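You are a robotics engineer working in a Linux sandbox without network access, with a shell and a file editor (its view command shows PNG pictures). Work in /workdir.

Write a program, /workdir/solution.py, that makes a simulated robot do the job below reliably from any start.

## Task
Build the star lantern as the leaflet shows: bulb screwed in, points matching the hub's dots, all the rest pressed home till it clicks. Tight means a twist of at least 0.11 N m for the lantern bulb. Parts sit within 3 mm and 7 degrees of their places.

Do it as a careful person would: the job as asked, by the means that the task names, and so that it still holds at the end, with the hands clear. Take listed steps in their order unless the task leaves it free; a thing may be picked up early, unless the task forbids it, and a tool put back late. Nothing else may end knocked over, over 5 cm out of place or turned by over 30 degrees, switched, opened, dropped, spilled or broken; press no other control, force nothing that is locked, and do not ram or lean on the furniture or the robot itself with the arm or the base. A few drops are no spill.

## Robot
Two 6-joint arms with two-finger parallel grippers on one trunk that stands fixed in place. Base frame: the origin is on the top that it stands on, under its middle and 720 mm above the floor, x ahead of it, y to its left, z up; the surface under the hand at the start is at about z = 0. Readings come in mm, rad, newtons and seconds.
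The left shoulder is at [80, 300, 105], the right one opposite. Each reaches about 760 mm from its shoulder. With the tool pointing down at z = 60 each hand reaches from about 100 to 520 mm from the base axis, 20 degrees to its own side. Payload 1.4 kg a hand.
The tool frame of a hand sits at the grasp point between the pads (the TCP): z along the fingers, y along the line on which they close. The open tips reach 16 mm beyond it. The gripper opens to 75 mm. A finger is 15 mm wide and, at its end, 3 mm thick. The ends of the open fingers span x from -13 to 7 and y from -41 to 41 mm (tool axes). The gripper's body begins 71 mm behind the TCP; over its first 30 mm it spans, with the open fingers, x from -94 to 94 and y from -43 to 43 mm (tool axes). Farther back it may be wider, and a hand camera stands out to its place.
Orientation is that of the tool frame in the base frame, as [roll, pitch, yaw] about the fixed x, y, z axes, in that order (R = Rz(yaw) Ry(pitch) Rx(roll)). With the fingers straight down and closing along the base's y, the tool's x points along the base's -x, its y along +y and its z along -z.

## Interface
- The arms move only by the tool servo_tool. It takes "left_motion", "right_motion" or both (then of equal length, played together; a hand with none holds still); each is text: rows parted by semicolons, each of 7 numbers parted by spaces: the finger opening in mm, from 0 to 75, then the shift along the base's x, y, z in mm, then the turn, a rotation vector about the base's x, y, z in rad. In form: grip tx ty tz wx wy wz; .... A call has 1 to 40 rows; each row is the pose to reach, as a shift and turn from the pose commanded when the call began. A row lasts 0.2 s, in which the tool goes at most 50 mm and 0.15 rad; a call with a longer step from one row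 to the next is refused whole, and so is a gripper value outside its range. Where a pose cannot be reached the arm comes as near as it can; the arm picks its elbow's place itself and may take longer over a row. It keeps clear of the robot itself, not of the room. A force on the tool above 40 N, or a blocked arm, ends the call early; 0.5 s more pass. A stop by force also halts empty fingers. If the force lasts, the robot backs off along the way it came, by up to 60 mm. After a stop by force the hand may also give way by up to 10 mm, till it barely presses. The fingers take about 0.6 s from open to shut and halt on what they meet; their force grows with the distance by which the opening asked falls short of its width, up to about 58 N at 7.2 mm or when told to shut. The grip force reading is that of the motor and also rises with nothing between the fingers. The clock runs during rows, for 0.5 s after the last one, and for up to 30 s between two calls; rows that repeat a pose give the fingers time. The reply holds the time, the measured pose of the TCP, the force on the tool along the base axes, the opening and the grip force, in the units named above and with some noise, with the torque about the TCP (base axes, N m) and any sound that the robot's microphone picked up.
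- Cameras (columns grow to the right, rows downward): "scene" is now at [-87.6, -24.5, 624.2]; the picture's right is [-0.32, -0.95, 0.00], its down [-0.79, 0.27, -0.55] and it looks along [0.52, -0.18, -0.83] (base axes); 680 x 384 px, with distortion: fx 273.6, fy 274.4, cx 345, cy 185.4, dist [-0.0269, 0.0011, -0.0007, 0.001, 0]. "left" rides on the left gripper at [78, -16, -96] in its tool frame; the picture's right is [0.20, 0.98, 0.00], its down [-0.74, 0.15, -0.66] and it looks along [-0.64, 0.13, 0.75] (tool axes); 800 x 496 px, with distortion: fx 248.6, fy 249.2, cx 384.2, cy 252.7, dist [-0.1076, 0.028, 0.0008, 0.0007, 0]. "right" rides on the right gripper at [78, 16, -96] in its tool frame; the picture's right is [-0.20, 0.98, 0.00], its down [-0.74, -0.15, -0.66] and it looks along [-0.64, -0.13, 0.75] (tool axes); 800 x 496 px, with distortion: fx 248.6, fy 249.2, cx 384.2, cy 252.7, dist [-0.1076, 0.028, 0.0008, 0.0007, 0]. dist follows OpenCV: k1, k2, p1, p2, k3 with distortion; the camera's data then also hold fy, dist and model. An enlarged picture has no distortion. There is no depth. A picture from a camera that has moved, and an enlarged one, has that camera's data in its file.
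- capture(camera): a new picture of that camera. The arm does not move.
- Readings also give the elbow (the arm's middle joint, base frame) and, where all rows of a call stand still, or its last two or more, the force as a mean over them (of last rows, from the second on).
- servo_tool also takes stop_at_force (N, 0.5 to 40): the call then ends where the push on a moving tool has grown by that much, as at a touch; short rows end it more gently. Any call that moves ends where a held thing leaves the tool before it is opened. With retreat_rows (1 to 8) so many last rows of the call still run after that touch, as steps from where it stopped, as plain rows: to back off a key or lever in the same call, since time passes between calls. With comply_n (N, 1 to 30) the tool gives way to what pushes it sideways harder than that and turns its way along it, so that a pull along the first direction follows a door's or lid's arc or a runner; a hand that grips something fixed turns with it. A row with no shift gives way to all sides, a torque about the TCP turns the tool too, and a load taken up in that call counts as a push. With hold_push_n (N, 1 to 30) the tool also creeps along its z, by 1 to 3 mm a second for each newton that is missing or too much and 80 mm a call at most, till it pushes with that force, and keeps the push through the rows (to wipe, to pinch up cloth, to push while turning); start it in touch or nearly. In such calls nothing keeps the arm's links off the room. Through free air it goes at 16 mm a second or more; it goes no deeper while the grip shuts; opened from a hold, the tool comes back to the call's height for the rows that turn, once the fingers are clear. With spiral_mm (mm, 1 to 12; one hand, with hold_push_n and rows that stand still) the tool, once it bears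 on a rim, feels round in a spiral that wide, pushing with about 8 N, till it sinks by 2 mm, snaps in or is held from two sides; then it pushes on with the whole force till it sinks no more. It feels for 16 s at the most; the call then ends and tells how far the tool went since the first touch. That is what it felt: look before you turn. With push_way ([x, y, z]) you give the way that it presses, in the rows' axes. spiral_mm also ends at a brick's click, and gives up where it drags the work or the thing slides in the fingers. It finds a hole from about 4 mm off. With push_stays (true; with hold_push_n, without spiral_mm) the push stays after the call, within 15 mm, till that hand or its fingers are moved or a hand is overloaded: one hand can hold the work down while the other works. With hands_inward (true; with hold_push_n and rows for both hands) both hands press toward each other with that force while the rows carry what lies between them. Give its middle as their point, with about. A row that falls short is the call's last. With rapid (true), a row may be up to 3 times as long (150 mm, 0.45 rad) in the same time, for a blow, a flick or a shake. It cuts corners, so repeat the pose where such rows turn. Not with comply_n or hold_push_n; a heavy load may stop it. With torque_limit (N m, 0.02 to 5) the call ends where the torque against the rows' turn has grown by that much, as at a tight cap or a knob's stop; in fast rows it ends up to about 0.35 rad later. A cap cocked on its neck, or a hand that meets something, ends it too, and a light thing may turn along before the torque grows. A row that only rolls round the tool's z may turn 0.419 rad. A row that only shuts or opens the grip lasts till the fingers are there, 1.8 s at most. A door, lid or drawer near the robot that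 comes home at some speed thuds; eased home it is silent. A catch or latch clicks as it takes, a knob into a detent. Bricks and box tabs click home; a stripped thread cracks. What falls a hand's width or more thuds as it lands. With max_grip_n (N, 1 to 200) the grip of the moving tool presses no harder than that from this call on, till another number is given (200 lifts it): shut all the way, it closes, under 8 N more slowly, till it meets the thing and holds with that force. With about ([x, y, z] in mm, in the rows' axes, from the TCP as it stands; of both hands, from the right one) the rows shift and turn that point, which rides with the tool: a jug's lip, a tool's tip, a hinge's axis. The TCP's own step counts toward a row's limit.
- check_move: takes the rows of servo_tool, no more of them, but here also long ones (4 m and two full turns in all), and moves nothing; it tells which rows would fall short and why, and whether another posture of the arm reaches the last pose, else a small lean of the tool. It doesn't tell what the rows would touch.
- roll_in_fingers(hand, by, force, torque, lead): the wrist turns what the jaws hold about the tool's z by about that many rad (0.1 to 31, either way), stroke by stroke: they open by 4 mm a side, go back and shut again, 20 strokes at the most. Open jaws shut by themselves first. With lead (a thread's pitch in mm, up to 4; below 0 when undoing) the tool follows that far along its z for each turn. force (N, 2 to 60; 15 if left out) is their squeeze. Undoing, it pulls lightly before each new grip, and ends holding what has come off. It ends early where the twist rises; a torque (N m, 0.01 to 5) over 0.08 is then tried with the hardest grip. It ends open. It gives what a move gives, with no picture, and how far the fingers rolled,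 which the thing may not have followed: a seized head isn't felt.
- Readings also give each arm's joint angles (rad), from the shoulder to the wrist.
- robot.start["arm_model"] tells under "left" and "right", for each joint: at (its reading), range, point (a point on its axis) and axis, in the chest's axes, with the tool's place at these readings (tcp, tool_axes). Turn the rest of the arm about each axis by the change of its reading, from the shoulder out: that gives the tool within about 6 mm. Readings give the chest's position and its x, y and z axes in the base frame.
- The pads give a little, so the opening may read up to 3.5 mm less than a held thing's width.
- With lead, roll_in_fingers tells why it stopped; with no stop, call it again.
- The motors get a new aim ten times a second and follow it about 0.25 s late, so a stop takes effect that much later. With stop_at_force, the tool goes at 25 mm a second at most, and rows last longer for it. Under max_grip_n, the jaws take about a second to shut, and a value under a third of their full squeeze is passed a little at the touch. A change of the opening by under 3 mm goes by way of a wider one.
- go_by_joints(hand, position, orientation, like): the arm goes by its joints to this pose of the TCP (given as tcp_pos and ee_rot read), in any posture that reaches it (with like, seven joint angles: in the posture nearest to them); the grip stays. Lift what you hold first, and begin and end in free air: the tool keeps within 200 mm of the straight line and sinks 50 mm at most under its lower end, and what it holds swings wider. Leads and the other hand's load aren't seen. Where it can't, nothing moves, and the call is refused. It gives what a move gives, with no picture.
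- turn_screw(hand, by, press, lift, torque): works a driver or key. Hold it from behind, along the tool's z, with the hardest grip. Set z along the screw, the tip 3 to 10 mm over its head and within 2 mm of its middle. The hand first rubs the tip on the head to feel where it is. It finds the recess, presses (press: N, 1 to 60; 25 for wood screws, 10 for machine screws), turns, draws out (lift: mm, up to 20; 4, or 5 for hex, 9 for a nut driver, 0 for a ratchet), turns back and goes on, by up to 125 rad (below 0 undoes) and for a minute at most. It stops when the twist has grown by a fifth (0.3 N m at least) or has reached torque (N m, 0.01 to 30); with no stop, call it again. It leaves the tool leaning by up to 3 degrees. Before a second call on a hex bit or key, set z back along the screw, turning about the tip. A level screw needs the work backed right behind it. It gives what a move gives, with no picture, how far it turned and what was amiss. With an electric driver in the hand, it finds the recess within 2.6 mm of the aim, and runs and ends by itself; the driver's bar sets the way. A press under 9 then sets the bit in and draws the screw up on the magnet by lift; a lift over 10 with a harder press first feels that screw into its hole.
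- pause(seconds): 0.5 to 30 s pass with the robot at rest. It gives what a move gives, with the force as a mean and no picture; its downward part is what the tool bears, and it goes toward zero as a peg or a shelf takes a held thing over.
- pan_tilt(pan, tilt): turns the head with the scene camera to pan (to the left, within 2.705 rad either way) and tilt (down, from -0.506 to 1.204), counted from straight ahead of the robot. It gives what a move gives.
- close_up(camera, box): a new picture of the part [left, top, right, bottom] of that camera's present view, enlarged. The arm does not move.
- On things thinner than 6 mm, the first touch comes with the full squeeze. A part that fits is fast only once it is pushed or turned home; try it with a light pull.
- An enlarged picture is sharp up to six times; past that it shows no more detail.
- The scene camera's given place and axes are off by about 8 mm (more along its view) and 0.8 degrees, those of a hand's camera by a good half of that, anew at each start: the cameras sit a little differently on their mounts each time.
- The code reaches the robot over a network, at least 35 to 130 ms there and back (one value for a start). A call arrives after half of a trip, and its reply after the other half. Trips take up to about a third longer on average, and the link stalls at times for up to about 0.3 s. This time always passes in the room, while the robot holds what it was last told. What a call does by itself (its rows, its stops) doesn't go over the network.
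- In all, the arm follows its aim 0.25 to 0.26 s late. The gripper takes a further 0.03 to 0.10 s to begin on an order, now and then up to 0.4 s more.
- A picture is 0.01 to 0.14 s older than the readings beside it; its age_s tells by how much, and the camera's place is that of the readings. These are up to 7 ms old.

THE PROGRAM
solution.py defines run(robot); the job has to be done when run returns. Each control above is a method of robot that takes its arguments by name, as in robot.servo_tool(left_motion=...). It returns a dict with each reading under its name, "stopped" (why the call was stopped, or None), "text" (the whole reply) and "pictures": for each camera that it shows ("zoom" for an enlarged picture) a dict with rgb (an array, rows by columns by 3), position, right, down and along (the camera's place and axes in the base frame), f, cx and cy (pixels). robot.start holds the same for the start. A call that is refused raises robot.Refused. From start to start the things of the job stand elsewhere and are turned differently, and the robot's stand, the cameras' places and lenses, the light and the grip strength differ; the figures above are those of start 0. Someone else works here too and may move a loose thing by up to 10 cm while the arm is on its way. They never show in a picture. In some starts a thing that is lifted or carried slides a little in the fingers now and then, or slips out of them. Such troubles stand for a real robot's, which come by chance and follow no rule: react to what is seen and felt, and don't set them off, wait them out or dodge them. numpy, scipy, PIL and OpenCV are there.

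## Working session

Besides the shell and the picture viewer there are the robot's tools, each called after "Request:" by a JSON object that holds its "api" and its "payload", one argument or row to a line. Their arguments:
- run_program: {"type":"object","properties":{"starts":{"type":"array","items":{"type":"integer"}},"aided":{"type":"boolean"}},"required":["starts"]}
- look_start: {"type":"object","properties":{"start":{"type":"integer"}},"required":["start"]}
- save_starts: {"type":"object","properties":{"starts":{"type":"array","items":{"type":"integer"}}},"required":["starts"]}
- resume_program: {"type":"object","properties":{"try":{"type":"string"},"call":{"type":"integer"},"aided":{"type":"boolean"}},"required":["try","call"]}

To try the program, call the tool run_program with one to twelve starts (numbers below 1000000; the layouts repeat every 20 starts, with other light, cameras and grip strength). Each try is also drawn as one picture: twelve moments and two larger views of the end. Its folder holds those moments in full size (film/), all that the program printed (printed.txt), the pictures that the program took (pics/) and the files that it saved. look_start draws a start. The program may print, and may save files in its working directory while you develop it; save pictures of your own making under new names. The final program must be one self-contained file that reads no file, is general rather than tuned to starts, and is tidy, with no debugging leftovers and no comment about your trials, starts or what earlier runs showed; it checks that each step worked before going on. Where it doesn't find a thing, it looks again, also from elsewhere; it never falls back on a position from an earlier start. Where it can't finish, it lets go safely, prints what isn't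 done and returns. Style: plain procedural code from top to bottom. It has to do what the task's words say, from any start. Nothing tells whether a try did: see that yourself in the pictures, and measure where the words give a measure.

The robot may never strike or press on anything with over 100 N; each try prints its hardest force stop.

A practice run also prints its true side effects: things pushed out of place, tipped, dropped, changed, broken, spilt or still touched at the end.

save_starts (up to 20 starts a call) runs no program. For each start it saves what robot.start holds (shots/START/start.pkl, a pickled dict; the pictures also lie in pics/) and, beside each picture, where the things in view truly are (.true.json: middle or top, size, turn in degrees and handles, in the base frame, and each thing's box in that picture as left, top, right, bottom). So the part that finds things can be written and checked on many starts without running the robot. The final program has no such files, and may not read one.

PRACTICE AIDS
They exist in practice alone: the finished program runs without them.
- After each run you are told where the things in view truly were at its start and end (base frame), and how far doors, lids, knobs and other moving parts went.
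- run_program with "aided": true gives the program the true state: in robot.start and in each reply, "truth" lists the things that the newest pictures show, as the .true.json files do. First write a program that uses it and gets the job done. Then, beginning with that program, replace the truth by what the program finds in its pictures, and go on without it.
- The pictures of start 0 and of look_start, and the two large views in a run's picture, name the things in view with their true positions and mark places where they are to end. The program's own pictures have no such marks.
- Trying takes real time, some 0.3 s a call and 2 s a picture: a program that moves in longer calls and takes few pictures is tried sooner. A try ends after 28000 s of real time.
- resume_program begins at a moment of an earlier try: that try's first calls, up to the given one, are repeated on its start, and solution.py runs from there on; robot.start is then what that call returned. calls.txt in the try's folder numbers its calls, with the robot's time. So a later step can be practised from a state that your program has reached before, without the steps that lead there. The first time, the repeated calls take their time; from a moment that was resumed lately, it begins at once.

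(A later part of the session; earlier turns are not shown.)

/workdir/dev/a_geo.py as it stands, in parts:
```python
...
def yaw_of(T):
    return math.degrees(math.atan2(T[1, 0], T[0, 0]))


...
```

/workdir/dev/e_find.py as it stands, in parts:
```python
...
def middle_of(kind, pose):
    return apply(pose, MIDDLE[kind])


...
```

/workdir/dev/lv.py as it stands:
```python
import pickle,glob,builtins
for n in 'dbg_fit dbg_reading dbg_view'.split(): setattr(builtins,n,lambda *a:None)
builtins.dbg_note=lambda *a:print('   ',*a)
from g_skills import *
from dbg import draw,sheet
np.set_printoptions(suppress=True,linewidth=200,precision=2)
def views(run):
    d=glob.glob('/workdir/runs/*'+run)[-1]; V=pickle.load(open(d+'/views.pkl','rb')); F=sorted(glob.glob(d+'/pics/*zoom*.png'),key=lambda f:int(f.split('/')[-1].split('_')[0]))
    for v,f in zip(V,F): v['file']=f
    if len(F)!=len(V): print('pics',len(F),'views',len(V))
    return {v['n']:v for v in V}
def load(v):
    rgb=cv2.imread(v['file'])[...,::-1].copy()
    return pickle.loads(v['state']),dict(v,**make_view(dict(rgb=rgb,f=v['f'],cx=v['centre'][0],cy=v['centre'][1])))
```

```bash
cd /workdir/runs; grep -h -E "TRIAL|touch|END  |held |RESULT|unloaded" 013_start9/log.txt 013_start10/log.txt 013_start15/log.txt 013_start18/log.txt 013_start4/log.txt| cut -c1-110 | head -120
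```

```text
[56 63s p31] held yellow point 0.40 [ 0.6 -0.2 -1. ] [ 2.2  0.4 -0.6]
[58 67s p32] TRIAL yellow point tilt 0 way [0.31 0.95 0.  ]
[64 72s p34]    touch [-0.74  2.34  0.86] [-0.  -0.1  0.2]
[66 73s p35]    END   [-0.83  2.28  0.78] [ 0.  -0.1  0.2]
[67 75s p35] TRIAL yellow point tilt 7 way [0.32 0.95 0.  ]
[73 79s p37]    touch [-0.29 -0.05 -0.25] [ 6.7 -2.3  0.2]
[75 84s p38]    END   [-0.21  0.21 -5.38] [ 0.3  0.2 -0.2]
[76 85s p38] TRIAL yellow point tilt 0 way [0.32 0.95 0.  ]
[82 89s p40]    touch [-0.62  0.48 -1.36] [-0.1 -0.  -0. ]
[84 91s p41]    END   [-0.32  0.39 -5.18] [-0.1  0.1  0.1]
[85 92s p41] TRIAL yellow point tilt 7 way [0.32 0.95 0.  ]
[91 97s p43]    touch [-0.78 -0.19 -1.5 ] [ 6.8 -2.3  0. ]
[93 101s p44]    END   [-0.34  0.31 -5.4 ] [ 0.4  0.1 -0.1]
[102 113s p45]    unloaded [-0.7   0.84 -9.42] [ 1.7  0.8 -0.2]
[105 116s p46] RESULT yellow point 0.47 [-0.64 -0.17  0.7 ] [-0.3  -0.01  1.34]
[116 125s p50] held green point 0.75 [ 1.1 -0.6 -1.4] [ 0.1  0.1 -0.1]
[118 127s p51] TRIAL green point tilt 0 way [-0.81  0.59 -0.  ]
[124 132s p53]    touch [-0.08 -0.23 -4.06] [0.2 0.1 0.1]
[126 134s p54]    END   [-0.47  0.   -6.11] [-0.   0.4  0.2]
[127 135s p54] TRIAL green point tilt 7 way [-0.81  0.59 -0.01]
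[132 139s p56]    touch [-0.43  0.05 -3.69] [4.4 6.2 0.3]
[134 143s p57]    END   [-0.36 -0.07 -7.57] [0.6 0.7 0.6]
[135 145s p57] TRIAL green point tilt 0 way [-0.8   0.59 -0.01]
[141 149s p59]    touch [-0.43  0.02 -3.96] [0.2 0.6 0.1]
[143 151s p60]    END   [-0.5   0.03 -6.48] [0.3 0.5 0. ]
[144 152s p60] TRIAL green point tilt 7 way [-0.81  0.59 -0.  ]
[150 157s p62]    touch [-0.14 -0.24 -3.53] [4.1 6.3 0. ]
[152 161s p63]    END   [-0.5  -0.02 -7.59] [0.7 0.8 0.5]
[161 173s p64]    unloaded [-0.5   0.01 -8.12] [0.8 0.8 0.4]
[164 176s p65] RESULT green point 0.74 [ 0.21 -0.68  1.32] [ 0.31 -0.8   1.15]
[177 188s p70] held ring 0.73 [-0.4 -0.5  0.1] [-0.2 -0.1 -0. ]
[179 190s p71] TRIAL ring tilt 0 way [-0.7   0.71  0.  ]
[185 195s p73]    touch [-0.7  -0.13 -1.  ] [-0.1 -0.1  0. ]
[187 197s p74]    END   [-0.59 -0.13 -5.96] [-0.1  0.   0. ]
[188 198s p74] TRIAL ring tilt 4 way [-0.7   0.71  0.  ]
[194 203s p76]    touch [ 0.66 -2.36  0.52] [ 2.6  2.4 -0. ]
[196 207s p77]    END   [-0.49 -0.18 -5.74] [ 0.4  0.1 -0. ]
[197 208s p77] TRIAL ring tilt 0 way [-0.71 -0.7  -0.  ]
[203 213s p79]    touch [-0.12  0.98  0.47] [ 0.  -0.1  0. ]
[205 215s p80]    END   [-0.14  0.83  0.33] [-0.  -0.1  0. ]
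[206 216s p80] TRIAL ring tilt 4 way [0.72 0.7  0.  ]
[212 221s p82]    touch [-1.   -2.15 -0.14] [ 2.8 -2.7  0. ]
[214 225s p83]    END   [ 0.06 -0.12 -7.07] [ 0.3  0.1 -0. ]
[223 236s p84]    unloaded [-0.15 -0.08 -9.43] [-0.  -0.1  0. ]
[226 239s p85] RESULT ring 0.63 [-0.   -0.1   2.08] [ 0.13 -0.53  0.  ]
[235 249s p89] held dome 0.88 [ 1.  -0.3 -1.7] [-0.2 -0.4  0. ]
[237 252s p90] TRIAL dome tilt 0 way [ 0.7  -0.71  0.  ]
[243 257s p92]    touch [-0.34  2.43  3.14] [ 0.5  0.  -0. ]
[245 258s p93]    END   [-0.33  4.08  2.21] [ 1. -0.  0.]
[246 260s p93] TRIAL dome tilt 4 way [-0.01 -1.   -0.  ]
[252 264s p95]    touch [2.36 2.66 6.8 ] [-3.6 -0.9  0. ]
[254 268s p96]    END   [ 3.57 -0.67  4.36] [-0.3 -1.7  0. ]
[255 270s p96] TRIAL dome tilt 0 way [0.01 1.   0.01]
[261 274s p98]    touch [1.46 2.9  3.12] [ 0.4 -0.3  0. ]
[263 276s p99]    END   [1.73 2.98 3.12] [ 0.7 -0.6  0. ]
[264 277s p99] TRIAL dome tilt 4 way [0.71 0.7  0.01]
[269 281s p101]    touch [-2.07 -1.25  2.42] [ 3.  -2.7  0. ]
[271 285s p102]    END   [ 0.14  1.11 -9.09] [ 0.4  1.  -0. ]
[280 297s p103]    unloaded [ -0.25   1.11 -14.45] [ 0.6  0.2 -0. ]
[283 299s p104] RESULT dome 0.70 [-0.09  0.59  2.76] [ 0.1  -0.37  0.  ]
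[52 65s p28] held red point 0.52 [-2.7  0.5 -0.1] [ 0.4 -0.1  0.1]
[54 68s p29] TRIAL red point tilt 0 way [ 1.   -0.01  0.  ]
[60 73s p31]    touch [-0.38 -0.93  6.04] [-0.5 -0.4 -0.3]
[62 74s p32]    END   [-0.09 -0.97  5.  ] [-0.6 -0.5 -0.3]
[63 76s p32] TRIAL red point tilt 7 way [ 1.   -0.01  0.  ]
[69 81s p34]    touch [ 0.66  0.75 -2.6 ] [ 0.1 -7.1 -0.2]
[71 85s p35]    END   [ 5.23 -1.48 -2.21] [ 0.3 -1.9  0.4]
[72 87s p35] TRIAL red point tilt 0 way [ 1.   -0.01  0.  ]
[78 91s p37]    touch [ 0.92  0.29 -2.7 ] [ 0.1 -0.3 -0.1]
[80 93s p38]    END   [ 1.08  0.28 -2.86] [ 0.1 -0.3  0. ]
[81 94s p38] TRIAL red point tilt 7 way [ 1.   -0.01  0.  ]
[87 99s p40]    touch [ 0.63 -0.91 -2.43] [-0.5 -7.4 -0.1]
[89 104s p41]    END   [ 3.98 -1.08 -2.28] [ 0.1 -1.4  0. ]
[90 105s p41] TRIAL red point tilt 7 way [ 1.   -0.01 -0.  ]
[96 110s p43]    touch [ 0.65  0.61 -2.32] [-0.  -7.6  0.1]
[98 114s p44]    END   [ 4.14 -0.42 -2.26] [-0.1 -1.7  0.2]
[99 115s p44] TRIAL red point tilt 7 way [ 1.   -0.01 -0.  ]
[105 120s p46]    touch [ 0.61 -0.47 -2.21] [-0.3 -7.3 -0.2]
[107 124s p47]    END   [ 3.06 -0.92 -2.25] [-0.  -1.6  0. ]
[108 126s p47] TRIAL red point tilt 7 way [ 1.   -0.01  0.  ]
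[114 131s p49]    touch [-0.92 -0.14  6.  ] [-0.5 -7.3 -0.1]
[116 136s p50]    END   [ 3.65 -1.18 -2.37] [ 0.1 -1.5  0.2]
[56 70s p27] held bulb 0.51 [ 0.5 -0.4 -0.5] [-0.6  0.1 -0. ]
[58 72s p28] TRIAL bulb tilt 0 way [-0.71 -0.7   0.  ]
[64 77s p30]    touch [-0.48  0.43 -0.35] [-0.2  0.1  0. ]
[66 79s p31]    END   [-0.39  0.07 -3.92] [-0.2  0.   0. ]
[67 80s p31] TRIAL bulb tilt 10 way [-0.7   0.71 -0.  ]
[73 85s p33]    touch [ 0.4  -2.51  1.42] [-6.3 -7.   0. ]
[75 89s p34]    END   [-0.39 -0.09 -3.99] [-0.8  0.2  0. ]
[79 94s p35]    unloaded [-0.62 -0.14 -4.  ] [-0.9  0.8  0. ]
[181 338s p46] RESULT bulb 0.16 [3.92 0.69 0.76] [ 0.16 -3.08  0.  ]
[61 70s p35] held green point 0.62 [ 1.6 -0.7 -3.7] [0.  0.2 0.8]
[63 74s p36] TRIAL green point tilt 0 way [-0.81  0.59  0.  ]
[69 80s p38]    touch [-0.08 -0.4  -2.89] [ 0.5  0.6 -0.2]
[71 81s p39]    END   [-0.11 -0.4  -2.93] [ 0.4  0.3 -0.2]
[72 83s p39] TRIAL green point tilt 7 way [-0.81  0.58 -0.  ]
[78 88s p41]    touch [ 0.22 -1.73 -1.07] [4.1 5.7 0.1]
[80 92s p42]    END   [-0.65 -0.36 -2.77] [0.1 0.4 0.1]
[81 94s p42] TRIAL green point tilt 0 way [-0.81  0.58 -0.  ]
[87 98s p44]    touch [-0.39  0.88 -0.86] [ 0.3 -0.1  0.4]
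[89 100s p45]    END   [-0.27 -0.2  -2.63] [-0.2 -0.1 -0. ]
[90 101s p45] TRIAL green point tilt 7 way [-0.81  0.59 -0.  ]
[95 105s p47]    touch [ 0.49 -1.4  -1.55] [4. 6. 0.]
[97 110s p48]    END   [-0.72 -0.36 -2.7 ] [0.2 0.5 0.1]
[106 121s p49]    unloaded [-0.56 -0.38 -3.  ] [ 0.4  0.4 -0.1]
[109 124s p50] RESULT green point 0.70 [-0.19  0.05 -0.03] [ 1.22  1.3  -0.76]
[52 62s p31] held bulb 0.41 [ 0.5 -0.2 -1.3] [-0.   0.1  0. ]
[54 66s p32] TRIAL bulb tilt 0 way [-0.51 -0.86  0.  ]
[60 71s p34]    touch [ 2.47 -0.64  0.34] [ 0.1 -0.1  0. ]
[62 73s p35]    END   [ 2.49 -0.67  0.28] [-0.1 -0.4  0. ]
[63 74s p35] TRIAL bulb tilt 10 way [ 0.86 -0.51  0.  ]
[69 79s p37]    touch [-2.35  0.45 -0.09] [ 5.   8.7 -0. ]
[71 83s p38]    END   [-0.14 -0.2  -4.19] [ 0.8  0.5 -0. ]
[75 87s p39]    unloaded [ 0.05 -0.33 -4.24] [ 0.5 -0.   0. ]
[132 238s p44] TEXT stopped in row 4 (right hand): the held thing left the tool; the commanded pose is now the
[170 334s p48] TEXT stopped in row 13 (right hand): the held thing left the tool; the commanded pose is now th
[177 346s p50] RESULT bulb 0.18 [-0.39 -0.05  1.42] [-0.76 -1.49  0.  ]
[194 361s p59] held battery 0.74 [-0.7 -0.4  1.4] [-0.9  0.2 -0.1]
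[196 365s p60] TRIAL battery tilt 0 way [-0.01 -1.   -0.  ]
[202 370s p62]    touch [1.7  1.31 3.27] [ 0.2 -0.2  0. ]
```

```bash
cd /workdir/dev; cat shapes.py | head -60; cat sf.py; cat dbg.py
```

```text
from a_geo import *
def hub_m(p):
    a=np.radians(36+72*np.arange(5)); P=[prism(p['R']*np.c_[np.cos(a),np.sin(a)],p['bot'],p['plate'],WHITE)]
    for k,c in enumerate((RED,GOLD,GREEN,GREEN,GOLD)):
        for s in(-1,1):
            P.append(moved(disc(p['dx'],s*p['dy'],p['plate']+p['dz'],p['dr'],c,WHITE),spin('z',72*k)))
            P.append(lathe([(p['pr'],p['plate']),(p['pr'],p['pz1']),(p['pr2'],p['pz']),(0,p['pz'])],WHITE,[2],12,spin('z',72*k)@shift(p['px'],s*p['py'])))
    P.append(lathe([(p['wo'],p['plate']),(p['wo'],p['wz1']),(p['wo2'],p['wz']),(p['wi'],p['wz']),(p['wi'],p['plate'])],WHITE,[2,3],32))
    for s in(-1,1): P.append(lathe([(p['bo'],p['plate']),(p['bo'],p['bz']),(p['bi'],p['bz']),(p['bi'],p['plate'])],WHITE,None,20,shift(0,s*p['by'])))
    P.append(lathe([(p['so'],p['plate']),(p['so'],p['sz']),(p['si'],p['sz']),(p['si'],p['plate'])],METAL,None,20))
    return join(*P)
hub_p=dict(R=61.8,bot=1,plate=5,dx=43,dy=23,dz=0.1,dr=3.5,pr=2.5,pz1=10,pr2=1.8,pz=11,px=42,py=8,wo=30,wz1=19,wo2=29.5,wz=20,wi=27,bo=8,bi=6,bz=16,by=17,so=7,si=5,sz=16)
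def point_m(p,c=GREEN):
    o=np.array([[0,-p['w']],[p['x1'],-p['w']],[p['L'],-p['t']],[p['L'],p['t']],[p['x1'],p['w']],[0,p['w']]])
    P=[prism(o,0,p['h'],c),prism(oblong(-p['tl'],0,p['tw']),p['t0'],p['t1'],c)]
    ap=[p['ax'],0,p['az']]; e=[p['ex'],0,p['ez']]; i=p['in']; z=p['wz']
    ow=np.array([[i,-p['w']+i],[p['x1'],-p['w']+i],[p['L']-i,-p['t']+i],[p['L']-i,p['t']-i],[p['x1'],p['w']-i],[i,p['w']-i]])
    base=np.array([ow[0],ow[1],[p['ex'],0],ow[4],ow[5]])
    P.append(loft([level(base,p['h']),np.tile([p['ax'],0,p['az']-.5],(5,1))],c)); P[-1]['crease'][:]=False
    if c!=GOLD:
        for k in range(6): P.append(wire([*ow[k],z],[*ow[(k+1)%6],z],p['wr'],GOLD))
        for k in (0,1,4,5): P.append(wire([*ow[k],z],ap,p['wr'],GOLD))
        P.append(wire(ap,e,p['wr'],GOLD))
        P.append(prism(oblong(p['gx']-p['gw'],p['gx']+p['gw'],p['gw']),p['h'],p['gz'],GOLD,[2]))
    for s in(-1,1): P.append(disc(-p['hx'],s*p['hy'],p['t1'],p['hr'],DARK,c))
    return join(*P)
point_p=dict(w=27,x1=14,L=74,t=6,h=16,tl=17,tw=16,t0=5,t1=11,ax=14,az=24.5,ex=52,ez=16.5,wz=16.2,wr=.7,gx=64,gw=2.5,gz=23,hx=9,hy=8,hr=3.2);point_p['in']=.4
def bulb_m(p): return lathe([(0,0),(p['r0'],0),(p['r1'],p['z1']),(p['r1'],p['z2']),(p['r3'],p['z2']),(9,p['z3']),(9,p['z4']),(p['r5'],p['z5']),(p['r6'],p['z6']),(0,p['z6'])],[METAL]*3+[WHITE]*6,[3,8])
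bulb_p=dict(r0=4,r1=4.9,z1=1,z2=10,r3=6,z3=12,z4=26,r5=7,z5=31,r6=4,z6=34)
def bat_m(p): return lathe([(0,0),(p['r'],0),(p['r'],p['z1']),(p['r'],p['z2']),(p['rn'],p['z2']),(p['rn'],30),(0,30)],[BLUE,BLUE]+[METAL]*4,[2,3])
bat_p=dict(r=6,z1=20,z2=29,rn=2)
def ring_m(p): return lathe([(40,0),(49,0),(49,p['z1']),(p['ro'],p['z1']),(p['ro'],p['h']),(p['ri'],p['h']),(p['ri'],p['zb']),(40,0)],GOLD,[2,4,5],40)
ring_p=dict(ri=32.3,z1=2.5,ro=35,h=20,zb=0.5)
def dome_m(p): return join(lathe([(0,0),(39,0),(39,p['z1']),(p['r2'],p['z2']),(p['r3'],p['z3']),(p['r4'],p['z4']),(0,p['z5'])],WHITE,[],40),lathe([(p['k']+.3,p['kb']),(p['k'],p['kb']),(p['k'],p['kz']),(p['k2'],p['h']),(0,p['h'])],[WHITE,RED,RED,RED],[1]))
dome_p=dict(kb=46,z1=26,r2=36,z2=35,r3=28,z3=42,r4=16,z4=45,z5=46,k=8,kz=56,k2=4.5,h=60)
def eye(p):
    o=oblong(-p['a'],p['a2'],p['b']); i=oblong(-p['i'],p['i'],p['i'])
    return loft([level(i,0),level(o,0),level(o,p['h']),level(i,p['h']),level(i,0)],GOLD)
def loop_m(p): return join(eye(p),lathe([(p['ri'],p['z0']),(p['ro'],p['z0']),(p['ro'],p['z1']),(p['ri'],p['z1']),(p['ri'],p['z0'])],GOLD,None,28,shift(p['x'])))
loop_p=dict(a=6.8,a2=6.8,b=6.8,h=10,i=2.8,ri=8.5,ro=12,z0=3,z1=7,x=18)
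def tassel_m(p):
    at=shift(0,0,p['z'])@spin('y',90)
    return join(eye(p),prism(oblong(p['a2'],p['sx'],p['sw']),p['s0'],p['s1'],GOLD,[]),lathe([(0,p['x0']),(p['r0'],p['x0']),(p['r1'],p['x1']),(p['r1'],p['x2']),(p['r2'],p['x2']),(p['r2'],p['x3']),(p['r3'],p['x3']),(p['r4'],p['x4']),(p['r5'],p['x5']),(0,p['x5'])],[PINK]*3+[GOLD]*3+[PINK]*3,[3,6,8],20,at))
tassel_p=dict(a=7,a2=7,b=7,h=10,i=3,z=-4,sx=18,sw=1.7,s0=2,s1=5,x0=14,r0=3,r1=7,x1=18,x2=24,r2=6.5,x3=27,r3=5.5,r4=9,x4=40,r5=12,x5=65)
def finger_m(p,gap):
    P=[]
    for s in(1,-1):
        rings=[]
        for z,x0,x1,t,i in((-40,p['b3'],p['f3'],p['t3'],p['i3']),(p['z2'],p['b2'],p['f2'],p['t2'],0),(15,p['b1'],7,p['t1'],0),(16,p['b1']+p['c'],7-p['c'],p['t1']-.3,0)):
            y0=gap/2+p['g']+i; y1=gap/2+p['g']+t
            o=np.array([[x0,y0],[x1,y0],[x1,y1],[x0,y0+p['tb']]]); o=o*[1,s]
            rings.append(level(o if s>0 else o[::-1],z))
        rings.append(np.tile(rings[-1].mean(0),(4,1)))
        P.append(loft(rings,DARK)); P[-1]['crease'][:]=False
    return join(*P)
finger_p=dict(b3=-50,f3=7,t3=17,i3=1.5,z2=-10,b2=-26,f2=7,t2=5,b1=-4.5,t1=2,c=.7,g=0,tb=1.5)
from lv import *
from dbg import shapefit
def gather(items):
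    """items: (run, n, kind) -> views, poses in camera frame"""
    Vs,Ts,cache=[],[],{}
    for run,n,kind in items:
        V=cache.setdefault(run,None) or views(run); cache[run]=V
        job,v=load(V[n]); nxt=pickle.loads(V[n+1]['state'])
        c=[p for p in job['parts'] if p['kind']==kind]
        eye=v['pose']; i=min(range(len(c)),key=lambda i:angle(middle_of(kind,pose_of(job,c[i]))-eye[:3,3],eye[:3,2]))
        p=c[i]; q=[x for x in nxt['parts'] if x['kind']==kind]
        q=q[i] if len(q)==len(c) else p
        pose=pose_of(job,q if q['state']==p['state'] else p)
        v['covers']=[(m,inv(eye)@U) for m,U in finger_cover(job,v)]; v['arg']=KEY_COLOUR[kind] if 'point' in kind else None; v['job']=job; v['part']=p
        Vs.append(v); Ts.append(inv(eye)@pose)
    return Vs,Ts
def found(run,pat):
    import re
    L=open(glob.glob('/workdir/runs/*'+run)[-1]+'/log.txt').read(); out=[]; kind=None
    for l in L.splitlines():
        m=re.search(r'PLAN (.*?) (left|right)',l)
        if m: kind=m.group(1)
        m=re.search(r'p(\d+)\] (seen from above|approach|held)',l)
        if m and kind and re.search(pat,kind): out.append((run,int(m.group(1)),kind))
    return sorted(set(out))
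from c_vis import *
def draw(view,items,scale=1,r=1):
    im=cv2.cvtColor(view['rgb'],cv2.COLOR_RGB2BGR).copy()
    if scale!=1: im=cv2.resize(im,None,fx=scale,fy=scale,interpolation=cv2.INTER_CUBIC if scale>1 else cv2.INTER_AREA)
    for it in items:
        mesh,T=it[:2]
        L=outline(view,mesh,T,it[2] if len(it)>2 else (),count=500)
        for u in (pixels(view,apply(T,L['spots']))+.5)*scale-.5: cv2.circle(im,tuple(int(round(v*8)) for v in u),int(r*8*.8),(255,255,0),-1,cv2.LINE_AA,3)
    return im
def sheet(ims,cols,name,scale=1,labels=None):
    H=max(i.shape[0] for i in ims);W=max(i.shape[1] for i in ims)
    ims=[cv2.copyMakeBorder(i,0,H-i.shape[0],0,W-i.shape[1],cv2.BORDER_CONSTANT) for i in ims]
    if scale!=1: ims=[cv2.resize(i,None,fx=scale,fy=scale,interpolation=cv2.INTER_AREA) for i in ims]
    if labels:
        for i,l in zip(ims,labels): cv2.putText(i,l,(3,14),0,0.45,(0,0,0),3); cv2.putText(i,l,(3,14),0,0.45,(0,255,255),1)
    while len(ims)%cols: ims.append(ims[0]*0)
    cv2.imwrite('/workdir/pics/'+name,np.vstack([np.hstack(ims[i:i+cols]) for i in range(0,len(ims),cols)]))
def coarse(view,mesh,T,scale=.25,rng=150):
    lab=paint(view,mesh,T,scale); ys,xs=np.nonzero(lab)
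    if not len(ys): return T,0
    P=int(rng*scale); sc=0
    for c in np.unique(lab):
        if c==0 or c in(DARK,METAL): continue
        m=cv2.resize(view['maps'][c],lab.shape[::-1],interpolation=cv2.INTER_AREA)
        t=(lab==c).astype(np.float32); ring=(cv2.dilate((lab>0).astype(np.uint8),np.ones((7,7)))>0)&(lab==0)
        sc=sc+cv2.matchTemplate(cv2.copyMakeBorder(m,P,P,P,P,cv2.BORDER_CONSTANT),t-ring*np.float32(t.sum()/(lab>0).sum()),cv2.TM_CCORR)
    y,x=np.unravel_index(sc.argmax(),sc.shape); d=np.array([x-P,y-P])/scale
    c=apply(T,mesh['points']).mean(0); n=c+np.r_[d*c[2]/view['f'],0]
    return frame(turn=turn_between(c,n))@T,sc.max()/(lab>0).sum()
def shapefit(views,Ts,mk,p,fixed=(),reaches=(14,10,7,5,4,4),sig=2.0):
    keys=[k for k in p if k not in fixed]; p=dict(p); p0=dict(p); n=len(keys); Ts=list(Ts); T0=list(Ts)
    for reach in reaches:
        cache={}
        data=[]
        for v,T in zip(views,Ts):
            c=v.get('arg')
            if c not in cache:
                f=(lambda q:mk(q)) if c is None else (lambda q:mk(q,c))
                mesh=f(p); cache[c]=mesh,np.stack([(f(dict(p,**{k:p[k]+.01}))['points']-mesh['points'])/.01 for k in keys],-1)
            mesh,dV=cache[c]
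            L=outline(v,mesh,T,v.get('covers',()),count=900); a,b=mesh['edges'][L['edge'],:2].T; t=L['part'][:,None,None]
            data.append((L,dV[a]*(1-t)+dV[b]*t,*edge_candidates(v,L,T,reach)))
        dp=np.zeros(n)
        for width in np.geomspace(.7*reach,max(1,.22*reach),5):
            N=n+6*len(views); A=np.zeros((N,N)); g=np.zeros(N); Q=[]
            for i,(v,(L,D,place,off,worth)) in enumerate(zip(views,data)):
                T=Ts[i]; S=L['spots']+D@dp; P=apply(T,S)
                miss,w=pick_edges(off,worth,((pixels(v,P)-place)*L['normal']).sum(1),width); Q.append(w.mean())
                pull=(np.c_[L['normal'],-(L['normal']*P[:,:2]).sum(1)/P[:,2]]*v['f']/P[:,2:])@T[:3,:3]
                J=np.c_[np.einsum('ij,ijk->ik',pull,D),pull,np.cross(S,pull)]; idx=np.r_[np.arange(n),n+6*i+np.arange(6)]; w=w*.2
                A[np.ix_(idx,idx)]+=J.T@(J*w[:,None]); g[idx]+=J.T@(w*miss)
                o=inv(T0[i])@T; st=spread(15,4); A[np.ix_(idx[n:],idx[n:])]+=st; g[idx[n:]]-=st@np.r_[o[:3,3],turn_of(o)]
            A[:n,:n]+=np.eye(n)/sig**2; g[:n]-=(np.array([p[k]-p0[k] for k in keys])+dp)/sig**2
            s=np.linalg.solve(A,g); dp+=s[:n]
            Ts=[T@frame(s[n+6*i:n+6*i+3],s[n+6*i+3:n+6*i+6]) for i,T in enumerate(Ts)]
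        for k,d in zip(keys,dp): p[k]+=d
    sd=np.sqrt(np.diag(np.linalg.inv(A))[:n])
    print(' '.join('%s=%.2f(%.2f)'%(k,p[k],e) for k,e in zip(keys,sd)),'Q',np.round(Q,2))
    return p,Ts
```

```bash
cd /workdir/dev; python3 - <<'E' 2>&1 | tail -40
from lv import *
import os
seen=set()
for d in sorted(glob.glob('/workdir/runs/*/views.pkl')):
    V=pickle.load(open(d,'rb'))
    for v in V:
        if 'state' not in v: continue
        job=pickle.loads(v['state'])
        for p in job['parts']:
            if p['kind']=='tassel' and p['state']=='loose':
                T=p['pose']; key=(d,tuple(T[:3,3].round(1)))
                if key not in seen:
                    seen.add(key); print(d.split('/')[-2],v['n'],v['camera'],middle_of('tassel',T),'yaw %.0f tail-up %.1f roll %.0f'%(yaw_of(T),math.degrees(math.asin(T[2,0])),math.degrees(math.atan2(T[2,1],T[2,2]))))
E
```

```text
009_start2 19 scene [303.72 -41.4   17.98] yaw -168 tail-up 6.7 roll -64
009_start4 16 scene [ 323.64 -484.77   18.14] yaw 63 tail-up -8.5 roll 7
009_start4 32 scene [ 146.14 -279.12   11.89] yaw -95 tail-up 1.7 roll 9
010_start10 31 scene [  80.68 -462.86   22.08] yaw 16 tail-up 0.0 roll 2
010_start10 32 scene [ 153.55 -313.43   18.08] yaw -175 tail-up 5.9 roll -69
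010_start18 30 scene [ 205.67 -304.09   19.08] yaw -6 tail-up 3.6 roll 82
010_start18 59 right [ 141.5  -470.38   11.49] yaw 8 tail-up 2.3 roll -10
010_start4 20 scene [ 318.99 -487.13   17.82] yaw 63 tail-up -7.9 roll 8
010_start4 36 scene [ 142.4  -280.44   11.91] yaw -95 tail-up 1.6 roll 9
013_start18 25 scene [ 206.35 -303.78   19.21] yaw -6 tail-up 3.9 roll 64
```

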